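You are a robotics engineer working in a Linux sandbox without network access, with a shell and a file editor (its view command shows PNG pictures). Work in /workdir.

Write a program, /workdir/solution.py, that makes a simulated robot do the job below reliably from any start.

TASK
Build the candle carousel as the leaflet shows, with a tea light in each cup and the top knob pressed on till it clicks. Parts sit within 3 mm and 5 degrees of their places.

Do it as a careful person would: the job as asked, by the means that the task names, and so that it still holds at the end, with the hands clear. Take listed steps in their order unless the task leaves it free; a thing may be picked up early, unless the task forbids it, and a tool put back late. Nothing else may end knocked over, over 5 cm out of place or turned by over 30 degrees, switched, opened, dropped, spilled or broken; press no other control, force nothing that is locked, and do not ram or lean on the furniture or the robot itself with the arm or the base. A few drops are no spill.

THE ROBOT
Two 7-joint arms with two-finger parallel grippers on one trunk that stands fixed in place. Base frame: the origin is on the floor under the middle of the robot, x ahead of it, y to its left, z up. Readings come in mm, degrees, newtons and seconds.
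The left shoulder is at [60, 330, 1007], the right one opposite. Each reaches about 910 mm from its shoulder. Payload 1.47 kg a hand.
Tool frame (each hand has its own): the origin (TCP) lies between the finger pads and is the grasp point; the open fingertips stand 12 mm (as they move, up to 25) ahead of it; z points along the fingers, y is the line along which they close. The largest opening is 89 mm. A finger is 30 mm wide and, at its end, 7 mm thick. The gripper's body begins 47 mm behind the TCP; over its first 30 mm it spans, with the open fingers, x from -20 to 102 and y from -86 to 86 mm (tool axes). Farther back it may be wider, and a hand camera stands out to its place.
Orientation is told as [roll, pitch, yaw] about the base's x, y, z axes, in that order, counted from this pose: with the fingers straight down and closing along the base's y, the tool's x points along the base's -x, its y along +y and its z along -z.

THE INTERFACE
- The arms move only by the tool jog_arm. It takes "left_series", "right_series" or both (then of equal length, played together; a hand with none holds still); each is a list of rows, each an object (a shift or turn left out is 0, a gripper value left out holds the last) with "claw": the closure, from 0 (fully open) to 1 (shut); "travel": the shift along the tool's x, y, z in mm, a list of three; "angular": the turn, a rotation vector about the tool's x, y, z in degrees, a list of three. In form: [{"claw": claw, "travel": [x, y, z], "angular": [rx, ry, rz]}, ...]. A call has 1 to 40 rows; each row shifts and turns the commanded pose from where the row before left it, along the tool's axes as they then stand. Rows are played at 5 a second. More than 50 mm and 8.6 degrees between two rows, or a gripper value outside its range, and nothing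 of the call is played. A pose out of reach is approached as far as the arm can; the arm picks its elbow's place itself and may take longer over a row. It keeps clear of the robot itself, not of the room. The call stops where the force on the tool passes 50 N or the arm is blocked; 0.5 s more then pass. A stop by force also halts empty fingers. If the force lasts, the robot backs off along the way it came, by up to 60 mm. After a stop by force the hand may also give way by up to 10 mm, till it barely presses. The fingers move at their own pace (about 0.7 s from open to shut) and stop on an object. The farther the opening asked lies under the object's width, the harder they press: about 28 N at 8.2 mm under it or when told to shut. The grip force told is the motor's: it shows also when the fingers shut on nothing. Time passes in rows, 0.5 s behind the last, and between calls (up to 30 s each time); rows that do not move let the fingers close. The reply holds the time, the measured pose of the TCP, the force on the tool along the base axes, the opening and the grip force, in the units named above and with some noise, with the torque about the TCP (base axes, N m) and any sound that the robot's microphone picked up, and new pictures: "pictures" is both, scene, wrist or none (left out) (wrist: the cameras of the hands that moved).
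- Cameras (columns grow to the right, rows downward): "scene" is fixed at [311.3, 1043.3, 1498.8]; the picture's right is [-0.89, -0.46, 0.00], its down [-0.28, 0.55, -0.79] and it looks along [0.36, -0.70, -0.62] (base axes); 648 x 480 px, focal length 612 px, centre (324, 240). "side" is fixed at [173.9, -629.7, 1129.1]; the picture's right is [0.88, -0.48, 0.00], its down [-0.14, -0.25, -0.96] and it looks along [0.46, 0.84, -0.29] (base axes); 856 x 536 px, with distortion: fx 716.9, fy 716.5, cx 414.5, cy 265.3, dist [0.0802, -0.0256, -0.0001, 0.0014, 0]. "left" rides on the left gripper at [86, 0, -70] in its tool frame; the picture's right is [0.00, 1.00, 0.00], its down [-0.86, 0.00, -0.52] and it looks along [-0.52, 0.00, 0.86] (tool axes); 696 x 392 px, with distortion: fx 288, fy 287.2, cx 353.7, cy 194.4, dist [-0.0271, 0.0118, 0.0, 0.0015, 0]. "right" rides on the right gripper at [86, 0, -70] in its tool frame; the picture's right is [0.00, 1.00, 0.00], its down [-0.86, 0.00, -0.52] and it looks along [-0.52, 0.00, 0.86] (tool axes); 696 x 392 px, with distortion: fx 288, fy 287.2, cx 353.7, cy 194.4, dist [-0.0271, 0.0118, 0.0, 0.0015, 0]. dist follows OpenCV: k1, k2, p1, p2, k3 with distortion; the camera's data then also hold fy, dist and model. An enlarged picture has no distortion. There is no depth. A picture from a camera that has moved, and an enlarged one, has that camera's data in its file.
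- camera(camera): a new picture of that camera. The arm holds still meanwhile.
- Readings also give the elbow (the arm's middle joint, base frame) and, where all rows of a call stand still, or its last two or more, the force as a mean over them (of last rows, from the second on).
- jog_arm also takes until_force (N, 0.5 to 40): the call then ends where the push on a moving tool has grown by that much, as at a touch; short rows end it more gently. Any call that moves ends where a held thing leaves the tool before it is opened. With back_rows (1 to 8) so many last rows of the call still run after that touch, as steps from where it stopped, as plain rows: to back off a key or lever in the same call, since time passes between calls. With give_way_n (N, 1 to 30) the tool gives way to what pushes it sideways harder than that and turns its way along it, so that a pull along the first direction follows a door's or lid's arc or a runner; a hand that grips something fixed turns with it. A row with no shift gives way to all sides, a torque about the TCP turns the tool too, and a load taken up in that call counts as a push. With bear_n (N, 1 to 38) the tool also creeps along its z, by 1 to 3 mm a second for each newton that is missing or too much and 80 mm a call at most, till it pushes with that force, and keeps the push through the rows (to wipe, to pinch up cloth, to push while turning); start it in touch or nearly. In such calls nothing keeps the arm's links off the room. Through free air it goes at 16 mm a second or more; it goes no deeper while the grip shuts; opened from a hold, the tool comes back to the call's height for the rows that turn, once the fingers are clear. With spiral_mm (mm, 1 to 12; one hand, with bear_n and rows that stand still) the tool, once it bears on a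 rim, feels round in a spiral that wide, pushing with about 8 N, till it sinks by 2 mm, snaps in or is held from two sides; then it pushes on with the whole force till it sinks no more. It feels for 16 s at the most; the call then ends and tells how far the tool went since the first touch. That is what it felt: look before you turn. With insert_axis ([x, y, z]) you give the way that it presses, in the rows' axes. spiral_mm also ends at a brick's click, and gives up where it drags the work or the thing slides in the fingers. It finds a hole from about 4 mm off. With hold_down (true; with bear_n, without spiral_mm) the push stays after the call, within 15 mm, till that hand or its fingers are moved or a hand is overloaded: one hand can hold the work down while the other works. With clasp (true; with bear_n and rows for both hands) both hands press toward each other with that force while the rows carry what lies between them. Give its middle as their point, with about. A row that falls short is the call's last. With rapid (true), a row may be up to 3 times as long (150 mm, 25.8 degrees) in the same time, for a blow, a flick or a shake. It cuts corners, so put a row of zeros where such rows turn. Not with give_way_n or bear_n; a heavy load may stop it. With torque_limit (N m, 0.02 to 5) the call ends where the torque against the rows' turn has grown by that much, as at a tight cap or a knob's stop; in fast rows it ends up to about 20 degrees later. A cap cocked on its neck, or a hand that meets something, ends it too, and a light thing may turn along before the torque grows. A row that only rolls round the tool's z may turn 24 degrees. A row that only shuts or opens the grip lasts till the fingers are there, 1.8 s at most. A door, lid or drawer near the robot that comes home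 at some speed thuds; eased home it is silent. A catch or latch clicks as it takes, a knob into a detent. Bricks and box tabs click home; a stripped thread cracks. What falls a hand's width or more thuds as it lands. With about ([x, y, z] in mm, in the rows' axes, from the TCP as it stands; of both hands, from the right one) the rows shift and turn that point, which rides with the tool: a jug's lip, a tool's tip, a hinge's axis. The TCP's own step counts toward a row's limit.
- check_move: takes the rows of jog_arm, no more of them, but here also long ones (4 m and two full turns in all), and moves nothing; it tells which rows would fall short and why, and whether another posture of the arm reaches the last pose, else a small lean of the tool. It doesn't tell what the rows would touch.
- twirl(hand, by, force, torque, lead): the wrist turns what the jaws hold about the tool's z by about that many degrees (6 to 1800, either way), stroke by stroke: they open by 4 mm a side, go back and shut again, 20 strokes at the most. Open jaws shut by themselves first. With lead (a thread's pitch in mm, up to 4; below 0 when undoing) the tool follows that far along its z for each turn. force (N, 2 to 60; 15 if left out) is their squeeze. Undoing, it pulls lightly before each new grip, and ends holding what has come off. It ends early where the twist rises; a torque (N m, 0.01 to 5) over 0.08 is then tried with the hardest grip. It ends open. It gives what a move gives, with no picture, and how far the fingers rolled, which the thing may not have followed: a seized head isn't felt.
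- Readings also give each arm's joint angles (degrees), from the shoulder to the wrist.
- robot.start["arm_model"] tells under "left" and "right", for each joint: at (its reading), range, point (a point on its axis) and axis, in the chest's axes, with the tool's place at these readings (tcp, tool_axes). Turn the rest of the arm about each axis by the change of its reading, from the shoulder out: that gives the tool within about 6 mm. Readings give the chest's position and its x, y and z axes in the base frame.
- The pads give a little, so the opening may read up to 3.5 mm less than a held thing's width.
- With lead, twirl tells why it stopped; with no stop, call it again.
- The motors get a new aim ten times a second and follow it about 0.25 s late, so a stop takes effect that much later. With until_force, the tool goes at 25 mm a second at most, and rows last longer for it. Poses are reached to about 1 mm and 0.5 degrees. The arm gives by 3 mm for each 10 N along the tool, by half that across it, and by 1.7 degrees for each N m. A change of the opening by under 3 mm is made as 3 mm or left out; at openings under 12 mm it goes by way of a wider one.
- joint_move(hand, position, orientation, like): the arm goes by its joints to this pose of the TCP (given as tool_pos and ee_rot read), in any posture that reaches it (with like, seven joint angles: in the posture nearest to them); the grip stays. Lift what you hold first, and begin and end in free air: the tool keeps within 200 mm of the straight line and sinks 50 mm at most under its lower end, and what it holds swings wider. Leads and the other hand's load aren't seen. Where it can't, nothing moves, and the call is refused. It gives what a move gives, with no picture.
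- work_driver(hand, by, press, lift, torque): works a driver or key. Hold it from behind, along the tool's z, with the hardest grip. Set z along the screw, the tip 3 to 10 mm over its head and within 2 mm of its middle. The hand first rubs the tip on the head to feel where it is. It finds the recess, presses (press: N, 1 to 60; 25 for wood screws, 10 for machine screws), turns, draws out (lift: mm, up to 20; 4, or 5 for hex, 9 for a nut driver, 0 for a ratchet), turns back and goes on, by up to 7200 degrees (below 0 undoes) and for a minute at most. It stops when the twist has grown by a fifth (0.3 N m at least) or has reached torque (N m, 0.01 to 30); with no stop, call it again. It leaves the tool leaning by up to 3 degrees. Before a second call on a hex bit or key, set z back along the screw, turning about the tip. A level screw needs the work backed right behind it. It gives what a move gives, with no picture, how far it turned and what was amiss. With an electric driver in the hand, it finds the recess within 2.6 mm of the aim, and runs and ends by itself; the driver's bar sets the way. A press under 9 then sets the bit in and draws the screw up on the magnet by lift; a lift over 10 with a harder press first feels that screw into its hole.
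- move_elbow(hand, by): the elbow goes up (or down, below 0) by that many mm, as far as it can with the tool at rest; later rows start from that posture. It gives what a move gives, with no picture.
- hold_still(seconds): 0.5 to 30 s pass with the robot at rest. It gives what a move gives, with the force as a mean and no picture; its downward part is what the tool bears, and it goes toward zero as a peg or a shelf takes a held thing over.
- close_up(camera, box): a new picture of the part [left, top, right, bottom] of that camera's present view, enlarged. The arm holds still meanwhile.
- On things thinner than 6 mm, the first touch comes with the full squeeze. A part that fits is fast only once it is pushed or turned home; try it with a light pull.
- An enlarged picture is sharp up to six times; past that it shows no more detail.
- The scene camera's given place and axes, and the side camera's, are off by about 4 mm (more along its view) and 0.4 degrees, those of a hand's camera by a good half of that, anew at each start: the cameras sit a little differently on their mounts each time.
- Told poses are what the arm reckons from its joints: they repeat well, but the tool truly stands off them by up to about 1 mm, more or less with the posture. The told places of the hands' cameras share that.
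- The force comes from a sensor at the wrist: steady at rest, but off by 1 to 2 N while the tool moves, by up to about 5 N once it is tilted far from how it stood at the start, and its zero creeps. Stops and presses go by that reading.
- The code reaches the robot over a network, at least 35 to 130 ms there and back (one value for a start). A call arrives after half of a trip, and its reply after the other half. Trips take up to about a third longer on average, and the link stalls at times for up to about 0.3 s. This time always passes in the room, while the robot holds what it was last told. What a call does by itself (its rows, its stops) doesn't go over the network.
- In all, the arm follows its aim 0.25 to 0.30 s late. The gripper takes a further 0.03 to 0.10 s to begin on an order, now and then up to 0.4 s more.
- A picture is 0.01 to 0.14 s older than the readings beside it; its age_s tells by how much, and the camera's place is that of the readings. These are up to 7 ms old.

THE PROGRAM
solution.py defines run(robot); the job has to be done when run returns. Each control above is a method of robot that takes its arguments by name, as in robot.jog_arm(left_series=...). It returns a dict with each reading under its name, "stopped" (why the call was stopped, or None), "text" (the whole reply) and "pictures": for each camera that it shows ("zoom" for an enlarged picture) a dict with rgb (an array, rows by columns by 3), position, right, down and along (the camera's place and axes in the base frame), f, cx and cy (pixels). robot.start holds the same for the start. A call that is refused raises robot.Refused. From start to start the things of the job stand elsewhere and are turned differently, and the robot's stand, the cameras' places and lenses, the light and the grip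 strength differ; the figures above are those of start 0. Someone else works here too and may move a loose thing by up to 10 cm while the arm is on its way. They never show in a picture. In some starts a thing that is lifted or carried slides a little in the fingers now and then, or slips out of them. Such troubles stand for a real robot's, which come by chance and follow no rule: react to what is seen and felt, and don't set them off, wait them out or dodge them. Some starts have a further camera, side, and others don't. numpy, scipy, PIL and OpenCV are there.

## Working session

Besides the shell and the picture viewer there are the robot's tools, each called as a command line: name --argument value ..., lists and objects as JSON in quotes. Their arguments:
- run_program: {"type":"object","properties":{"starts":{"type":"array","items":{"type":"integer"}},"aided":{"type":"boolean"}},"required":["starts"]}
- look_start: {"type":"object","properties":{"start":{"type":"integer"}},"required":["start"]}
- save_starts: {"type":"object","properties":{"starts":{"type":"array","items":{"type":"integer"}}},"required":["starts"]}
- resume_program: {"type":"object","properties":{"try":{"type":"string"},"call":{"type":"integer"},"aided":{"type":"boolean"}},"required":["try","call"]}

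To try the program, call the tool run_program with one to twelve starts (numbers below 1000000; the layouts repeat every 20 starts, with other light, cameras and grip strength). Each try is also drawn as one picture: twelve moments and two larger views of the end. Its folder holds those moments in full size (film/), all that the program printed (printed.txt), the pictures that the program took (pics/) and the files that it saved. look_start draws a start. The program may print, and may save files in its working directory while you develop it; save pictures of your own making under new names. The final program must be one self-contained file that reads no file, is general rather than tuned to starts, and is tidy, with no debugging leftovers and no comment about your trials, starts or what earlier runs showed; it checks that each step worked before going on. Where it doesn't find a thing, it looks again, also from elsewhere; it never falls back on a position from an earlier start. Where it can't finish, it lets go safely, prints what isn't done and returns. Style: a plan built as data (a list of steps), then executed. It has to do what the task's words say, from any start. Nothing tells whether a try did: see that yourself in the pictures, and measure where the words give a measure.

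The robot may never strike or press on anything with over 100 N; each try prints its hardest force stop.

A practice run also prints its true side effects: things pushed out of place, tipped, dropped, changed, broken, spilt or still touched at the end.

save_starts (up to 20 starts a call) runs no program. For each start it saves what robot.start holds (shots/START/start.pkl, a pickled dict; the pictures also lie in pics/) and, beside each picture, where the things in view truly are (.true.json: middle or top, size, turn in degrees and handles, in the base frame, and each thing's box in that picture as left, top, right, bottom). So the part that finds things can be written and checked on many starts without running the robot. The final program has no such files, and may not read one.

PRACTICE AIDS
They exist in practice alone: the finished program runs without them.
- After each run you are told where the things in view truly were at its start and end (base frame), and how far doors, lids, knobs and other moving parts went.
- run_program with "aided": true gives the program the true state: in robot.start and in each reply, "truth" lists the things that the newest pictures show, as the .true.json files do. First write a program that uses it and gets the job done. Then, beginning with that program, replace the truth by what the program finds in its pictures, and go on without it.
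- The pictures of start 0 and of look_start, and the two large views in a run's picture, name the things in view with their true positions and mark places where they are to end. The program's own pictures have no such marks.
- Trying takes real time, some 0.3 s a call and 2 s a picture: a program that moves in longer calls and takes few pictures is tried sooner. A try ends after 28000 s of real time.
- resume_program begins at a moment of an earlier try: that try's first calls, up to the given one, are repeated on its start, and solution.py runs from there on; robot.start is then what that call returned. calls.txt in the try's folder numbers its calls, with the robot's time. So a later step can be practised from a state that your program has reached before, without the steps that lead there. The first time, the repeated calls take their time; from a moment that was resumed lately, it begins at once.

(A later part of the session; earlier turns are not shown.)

```bash
cd /workdir/dev; cat p3_sight.py p4_eye.py
```

```text
# ---------------------------------------------------------------------------- seeing

def plate(half_width, tip, end, inner, outer, rounding):
    """A flat piece of a finger, with rounded corners at its tip."""
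    arc = np.radians(np.linspace(0, 90, 5))
    rim = [(half_width - rounding * (1 - np.cos(a)), tip + rounding * (1 - np.sin(a))) for a in arc]
    return Solid([(side * x, y, z) for x, z in rim + [(half_width, end)]
                  for side in (-1, 1) for y in (inner, outer)])


OPEN_FINGERS = [piece for side in (-1, 1) for piece in
                (plate(16.1, -11.5, 28.3, side * 46.5, side * 51.5, 3.8),
                 plate(14.7, -10.4, 27.1, side * 44.6, side * 46.5, 2.8))]


class View:
    """A picture without distortion, and the frame of the camera that took it."""
    FAINTEST, WEIGHT, GUESSES = 1.0, 40.0, 900

    def __init__(self, picture, camera):
        self.rgb, self.camera = picture["rgb"].astype(np.float32) / 255, camera
        self.into_camera = inverse(camera)
        self.f, self.centre = picture["f"], np.array([picture["cx"], picture["cy"]]) - 0.5
        self.size = np.array(self.rgb.shape[1::-1])

    def project(self, points):
        points = apply(self.into_camera, points)
        return self.centre + self.f * points[..., :2] / np.maximum(points[..., 2:], 1.0)

    def cast(self, pixels, height):
        """Where the rays through these pixels meet a level plane."""
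        rays = np.c_[(pixels - self.centre) / self.f, np.ones(len(pixels))] @ self.camera[:3, :3].T
        return self.camera[:3, 3] + rays * (height - self.camera[2, 3]) / np.minimum(rays[:, 2:], -0.2)

    def mask(self, colour):
        hue, saturation, value = cv2.split(cv2.cvtColor(cv2.blur(self.rgb, (3, 3)), cv2.COLOR_RGB2HSV))
        return (((hue - colour[0]) % 360 <= colour[1] - colour[0]) & (value > 0.2)
                & (colour[2] <= saturation) & (saturation <= colour[3])).astype(np.uint8)

    def shows(self, colour, points):
        """The share of each row of points that has this colour."""
        pixels = self.project(points).astype(np.float32)
        return cv2.remap(self.mask(colour), pixels, None, cv2.INTER_NEAREST).mean(1)

    @cached_property
    def edges(self):
        """At each pixel a vector: the edge's share of the strongest nearby, at twice its angle."""
        lab = cv2.GaussianBlur(cv2.cvtColor(self.rgb, cv2.COLOR_RGB2Lab), (0, 0), 1.0)
        slope = (cv2.Scharr(lab, -1, 1, 0) + 1j * cv2.Scharr(lab, -1, 0, 1)) / 32
        strongest = cv2.dilate((abs(slope) ** 2).sum(2), np.ones((7, 7)))
        edges = (slope ** 2).sum(2) / (cv2.GaussianBlur(strongest, (0, 0), 1.5) + self.FAINTEST ** 2)
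        return np.dstack([edges.real, edges.imag]).astype(np.float32)

    def blurred(self, blur):
        return cv2.GaussianBlur(self.edges, (0, 0), blur) * float(np.hypot(1, blur / 1.2))

    @staticmethod
    def support(edges, pixels, normals):
        """How well the edges bear out each row of pixels with these normals, up to 1."""
        found = cv2.remap(edges, pixels.astype(np.float32), None, cv2.INTER_LINEAR)
        return (found * normals).sum(-1).mean(-1)

    def outline(self, solids, pose, others=(), most=600):
        """Evenly spread points of the edges in sight, their normals, and the share in sight."""
        eye = self.camera[:3, 3]
        pieces = [solid.edges(apply(inverse(pose), eye)) for solid in solids]
        points, steps = (np.vstack(part) for part in zip(*pieces))
        points, steps = apply(pose, points), steps @ pose[:3, :3].T
        along = (self.project(points + steps) - self.project(points)) @ [1, 1j]
        length = np.cumsum(abs(along))
        chosen = np.unique(np.searchsorted(length, np.linspace(0, length[-1], most, endpoint=False)))

        def unhidden(chosen, solids, place, margin):
            back = inverse(place)
            for solid in solids:
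                chosen = chosen[~solid.hides(apply(back, points[chosen]), apply(back, eye), margin)]
            return chosen

        chosen = whole = unhidden(chosen, solids, pose, -0.25)
        pixels = self.project(points[chosen])
        chosen = chosen[((pixels > 4) & (pixels < self.size - 5)).all(1)]
        for other, place in others:
            around = self.project(apply(place, np.vstack([solid.corners for solid in other])))
            if (around.max(0) > pixels.min(0) - 9).all() and (around.min(0) < pixels.max(0) + 9).all():
                chosen = unhidden(chosen, other, place, 1.2)
        normals = -np.exp(2j * np.angle(along[chosen]))
        return points[chosen], np.c_[normals.real, normals.imag], len(chosen) / max(len(whole), 1)

    def fit(self, solids, pose, spread, axes, others=(), in_sight=0.08):
        """The pose near the given one that the edges bear out best, and their support for it.

        The spread tells how far the pose may be off, along and about the axes. The support is
        None if too small a share of the solids is in sight."""
        def moved(change):
            return axes @ nudge(change * spread) @ inverse(axes) @ pose

        chance, best = np.random.default_rng(0), np.zeros(6)
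        for rounds, stride in ((7, 1.3), (5, 0.15), (0, 0)):
            points, normals, share = self.outline(solids, moved(best), others)
            if share < in_sight:
                return pose, None
            local, pixels = apply(inverse(moved(best)), points), self.project(points)
            slopes = np.array([self.project(apply(moved(best + step), local)) - pixels
                               for step in np.eye(6) / 100]) * 100
            effect = np.sqrt((slopes ** 2).sum(2).mean(1))
            guesses, stride = best[None], np.full(6, stride)
            for _ in range(rounds):
                guesses = chance.normal(chance.choice(guesses, self.GUESSES), stride)
                support = self.support(self.blurred(0.15 * (stride * effect).max()),
                                       pixels + np.tensordot(guesses - best, slopes, 1), normals)
                guesses = guesses[np.argsort((guesses ** 2).sum(1) / 2 - self.WEIGHT * support)[:30]]
                stride = np.clip(guesses.std(0), 0.4 * stride, 0.7 * stride)
            best = guesses[:10].mean(0)
        return moved(best), self.support(self.edges, pixels[None], normals)[0]

    def best_fit(self, solids, poses, spread):
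        fits = (self.fit(solids, pose, np.array(spread), pose) for pose in poses)
        return max(((pose, support or 0) for pose, support in fits), key=lambda fit: fit[1])

    def likely_poses(self, kind, poses, tile, others):
        """For each pose, the shift within a tile that colour and edges speak for most."""
        edges, mask = self.blurred(1.5), self.mask(kind.colour).astype(np.float32)
        main = kind.body[0].points
        spots = (main[::len(main) // 16] + main.mean(0)) / 2
        shifts = np.array(list(itertools.product(*[np.arange(-tile / 2, tile / 2, 2)] * 2, [0])))
        for pose in poses:
            pixels = self.project(apply(pose, spots) + shifts[:, None]).astype(np.float32)
            colour = cv2.remap(mask, pixels, None, cv2.INTER_NEAREST).mean(1)
            fitting = colour > 0.5
            if fitting.any():
                points, normals, share = self.outline(kind.body + kind.marks, pose, others, most=200)
                if share > 0.3:
                    pixels = self.project(points + shifts[fitting, None])
                    score = self.support(edges, pixels, normals) * colour[fitting]
                    yield score.max(), frame(*shifts[fitting][score.argmax()]) @ pose


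def largest_patch(mask):
    """The convex hull of the largest patch in the mask, in pixels."""
    mask = cv2.morphologyEx(mask, cv2.MORPH_OPEN, np.ones((3, 3)))
    patches = cv2.findContours(mask, cv2.RETR_EXTERNAL, cv2.CHAIN_APPROX_SIMPLE)[0]
    if not patches:
        raise Setback("the kit is not in sight")
    return cv2.convexHull(max(patches, key=cv2.contourArea))[:, 0]


class Eye:
    """The camera on the left hand. It finds the parts and measures where they are."""
    FINGERS_SEEN, SEEN, FOUND = 0.3, 0.36, 0.42
    MOST_ZOOM, TILE, LEEWAY = 5, 40, 3.0

    def __init__(self, robot, arm, scene):
        self.robot, self.arm, self.scene = robot, arm, scene
        self.lens = lens = robot.start["pictures"]["left"]
        camera = frame(*lens["position"])
        camera[:3, :3] = Rotation.from_matrix(np.c_[lens["right"], lens["down"], lens["along"]]).as_matrix()
        self.mount = inverse(arm.pose) @ camera

    def view(self, points=None):
        """A new picture: enlarged round these points, or the whole."""
        self.arm.settle()
        whole = View(self.lens, self.arm.pose @ self.mount)
        pixels = np.clip([[0, 0], whole.size] if points is None else whole.project(points), 0, whole.size)
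        half = whole.size / 2 * max(*np.ptp(pixels, axis=0) / whole.size, 1 / self.MOST_ZOOM)
        middle = np.clip((pixels.min(0) + pixels.max(0)) / 2, half, whole.size - half)
        box = np.r_[middle - half, middle + half].astype(int).tolist()
        return View(self.robot.close_up(camera="left", box=box)["pictures"]["zoom"], whole.camera)

    def calibrate(self):
        """Corrects the camera's place on the hand by the open fingers, if it sees them clearly."""
        view = self.view(apply(self.arm.pose, corners_of(slab(-20, 20, -58, 58, -16, 30))))
        hand = self.arm.pose
        guesses = [hand @ frame(x, 0, z) for x in (-5, 0, 5) for z in range(-9, 10, 3)]
        seen = view.best_fit(OPEN_FINGERS, guesses, (3, 3, 3, 0, 0, 0))[0]
        seen, support = view.best_fit(OPEN_FINGERS, [seen], (1, 1, 1, 0.3, 0.3, 0.3))
        if support >= self.FINGERS_SEEN:
            self.mount = inverse(seen) @ hand @ self.mount
        return support >= self.FINGERS_SEEN

    def cover(self, but=None):
        """What may hide a part from the camera."""
        pads = [Solid(corners_of(prism)) for prism in fingers(self.arm.width)]
        return [(pads, self.arm.pose)] + [(t.kind.body, t.pose) for t in self.scene if t is not but]

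    def measure(self, thing, tilt=None, in_sight=0.08):
        """Corrects a thing's pose by a close-up. Gives the edges' support, None if it is hidden."""
        kind, held = thing.kind, thing.host is self.arm
        solids = kind.body + kind.marks + (kind.peg if held else ())
        around = np.vstack([corners_of(prism + [0, 0, 0, 8, 8, 0, 0]) for prism in kind.prisms])
        view = self.view(apply(thing.pose, around))
        if held:
            axes = thing.pose @ frame(z=kind.pad_low + 6)
            spread = np.array([1, 0.6, 1, 1.5, 2, 0.7 if kind.period else 0])
            wide = spread * 4
        else:
            axes, tilt = thing.pose, tilt or kind.play[0]
            spread = np.array([1.5, 1.5, 1, tilt, tilt, kind.play[1]])
            wide = spread * [4, 4, 2, 2, 2, 3]
        others = self.cover(but=thing)
        pose, support = view.fit(solids, thing.pose, spread, axes, others, in_sight)
        if support is not None:
            other_pose, other_support = view.fit(solids, thing.pose, wide, axes, others, in_sight)
            if (other_support or 0) > support + 0.05:
                pose, support = other_pose, other_support
            if kind.face and view.shows(kind.colour, apply(pose, [kind.face]))[0] < 0.3:
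                return 0.0
            if support >= self.SEEN:
                thing.put(pose)
        return support

    def sees(self, thing, tilt=None):
        return (self.measure(thing, tilt) or 0) >= self.SEEN

    def survey(self):
        """Checks on the known parts that are in sight, and searches for those not known."""
        whole = self.view()
        mat = largest_patch(whole.mask(TEAL))
        if not any(self.sees(base) for base in self.scene.of(BASE)):
            self.find_base(whole, mat)
        self.check()
        for kind in LEAFLET:
            if len(self.scene.of(kind)) < kind.count:
                self.search(kind, whole, mat)

    def check(self):
        """Looks at the parts that are well in sight, and forgets those that are gone."""
        parts = [part for kind in LEAFLET for part in self.scene.of(kind)]
        supports = {part: self.measure(part, 2 if part.seat else None, in_sight=0.5) for part in parts}
        for part in reversed(parts):
            if supports[part] is None or self.scene.guests(part):
                continue
            if supports[part] < self.SEEN:
                self.scene.remove(part)
            elif part.seat:
                self.scene.settle(part, self.LEEWAY)

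    def find_base(self, whole, mat):
        """The base is the largest wooden disc on the mat; its size tells how far off it is."""
        on_mat = cv2.fillConvexPoly(np.zeros(whole.size[::-1], np.uint8), mat, 1)
        level = whole.camera[2, 3] - 100
        rim = whole.cast(largest_patch(whole.mask(WOOD) * on_mat), level)
        middle, radius = cv2.minEnclosingCircle(rim[:, :2].astype(np.float32))
        eye = whole.camera[:3, 3]
        middle = eye + (np.r_[middle, level] - eye) * BASE.prisms[0, 6] / radius
        view = self.view(middle + corners_of(BASE.prisms[0]) * 1.15)
        poses = [frame(*middle, yaw) for yaw in range(-60, 91, 30)]
        pose = view.best_fit(BASE.body + BASE.marks, poses, (4, 4, 8, 0.3, 0.3, 10))[0]
        base = Thing(BASE, upright(pose))
        if (self.measure(base) or 0) < self.FOUND:
            raise Setback("the base is not found")
        for known in self.scene.of(BASE):
            known.put(BASE.facing(base.pose, yaw_of(known.pose)))
        if not self.scene:
            self.scene.append(base)

    def tiles(self, whole, mat):
        """Middles of tiles that cover the mat and what lies round it, on the mat or on the base."""
        base = self.scene.of(BASE)[0]
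        top, bottom = base.position[2], apply(base.pose, BASE.points)[:, 2].min()
        corners = whole.cast(mat, bottom)
        grid = [np.arange(low - 60, high + 60, self.TILE) for low, high in zip(corners.min(0), corners.max(0))]
        places = np.array(list(itertools.product(*grid[:2])))
        return np.c_[places, np.where(norm(places - base.position[:2], axis=1) < BASE.prisms[0, 6], top, bottom)]

    def search(self, kind, whole, mat):
        """Takes a close look at the likeliest places of the missing parts of a kind."""
        missing, cover = kind.count - len(self.scene.of(kind)), self.cover()
        yaws = np.arange(0, kind.period or 1, 10)
        poses = [frame(x, y, z + kind.stand, yaw) for x, y, z in self.tiles(whole, mat) for yaw in yaws]
        seats = [seat.pose for seat in self.scene.free_seats(kind)]
        guesses = sorted([*whole.likely_poses(kind, poses, self.TILE, cover),
                          *whole.likely_poses(kind, seats, 4, cover)], key=lambda guess: -guess[0])
        candidates = []
        for score, pose in guesses:
            thing = Thing(kind, pose)
            if len(candidates) > missing + 3 or (len(candidates) > missing and score < 0.6 * guesses[0][0]):
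                break
            if all(norm(thing.middle - other.middle) > 20 for other in candidates + self.scene.of(kind)):
                candidates.append(thing)
        supports = {thing: self.measure(thing, in_sight=0.25) or 0 for thing in candidates}
        found = [thing for thing in candidates if supports[thing] >= self.FOUND]
        found.sort(key=lambda thing: (self.scene.is_at_seat(thing), -supports[thing]))
        for thing in found[:missing]:
            self.scene.append(thing)
            self.scene.settle(thing, self.LEEWAY)
```

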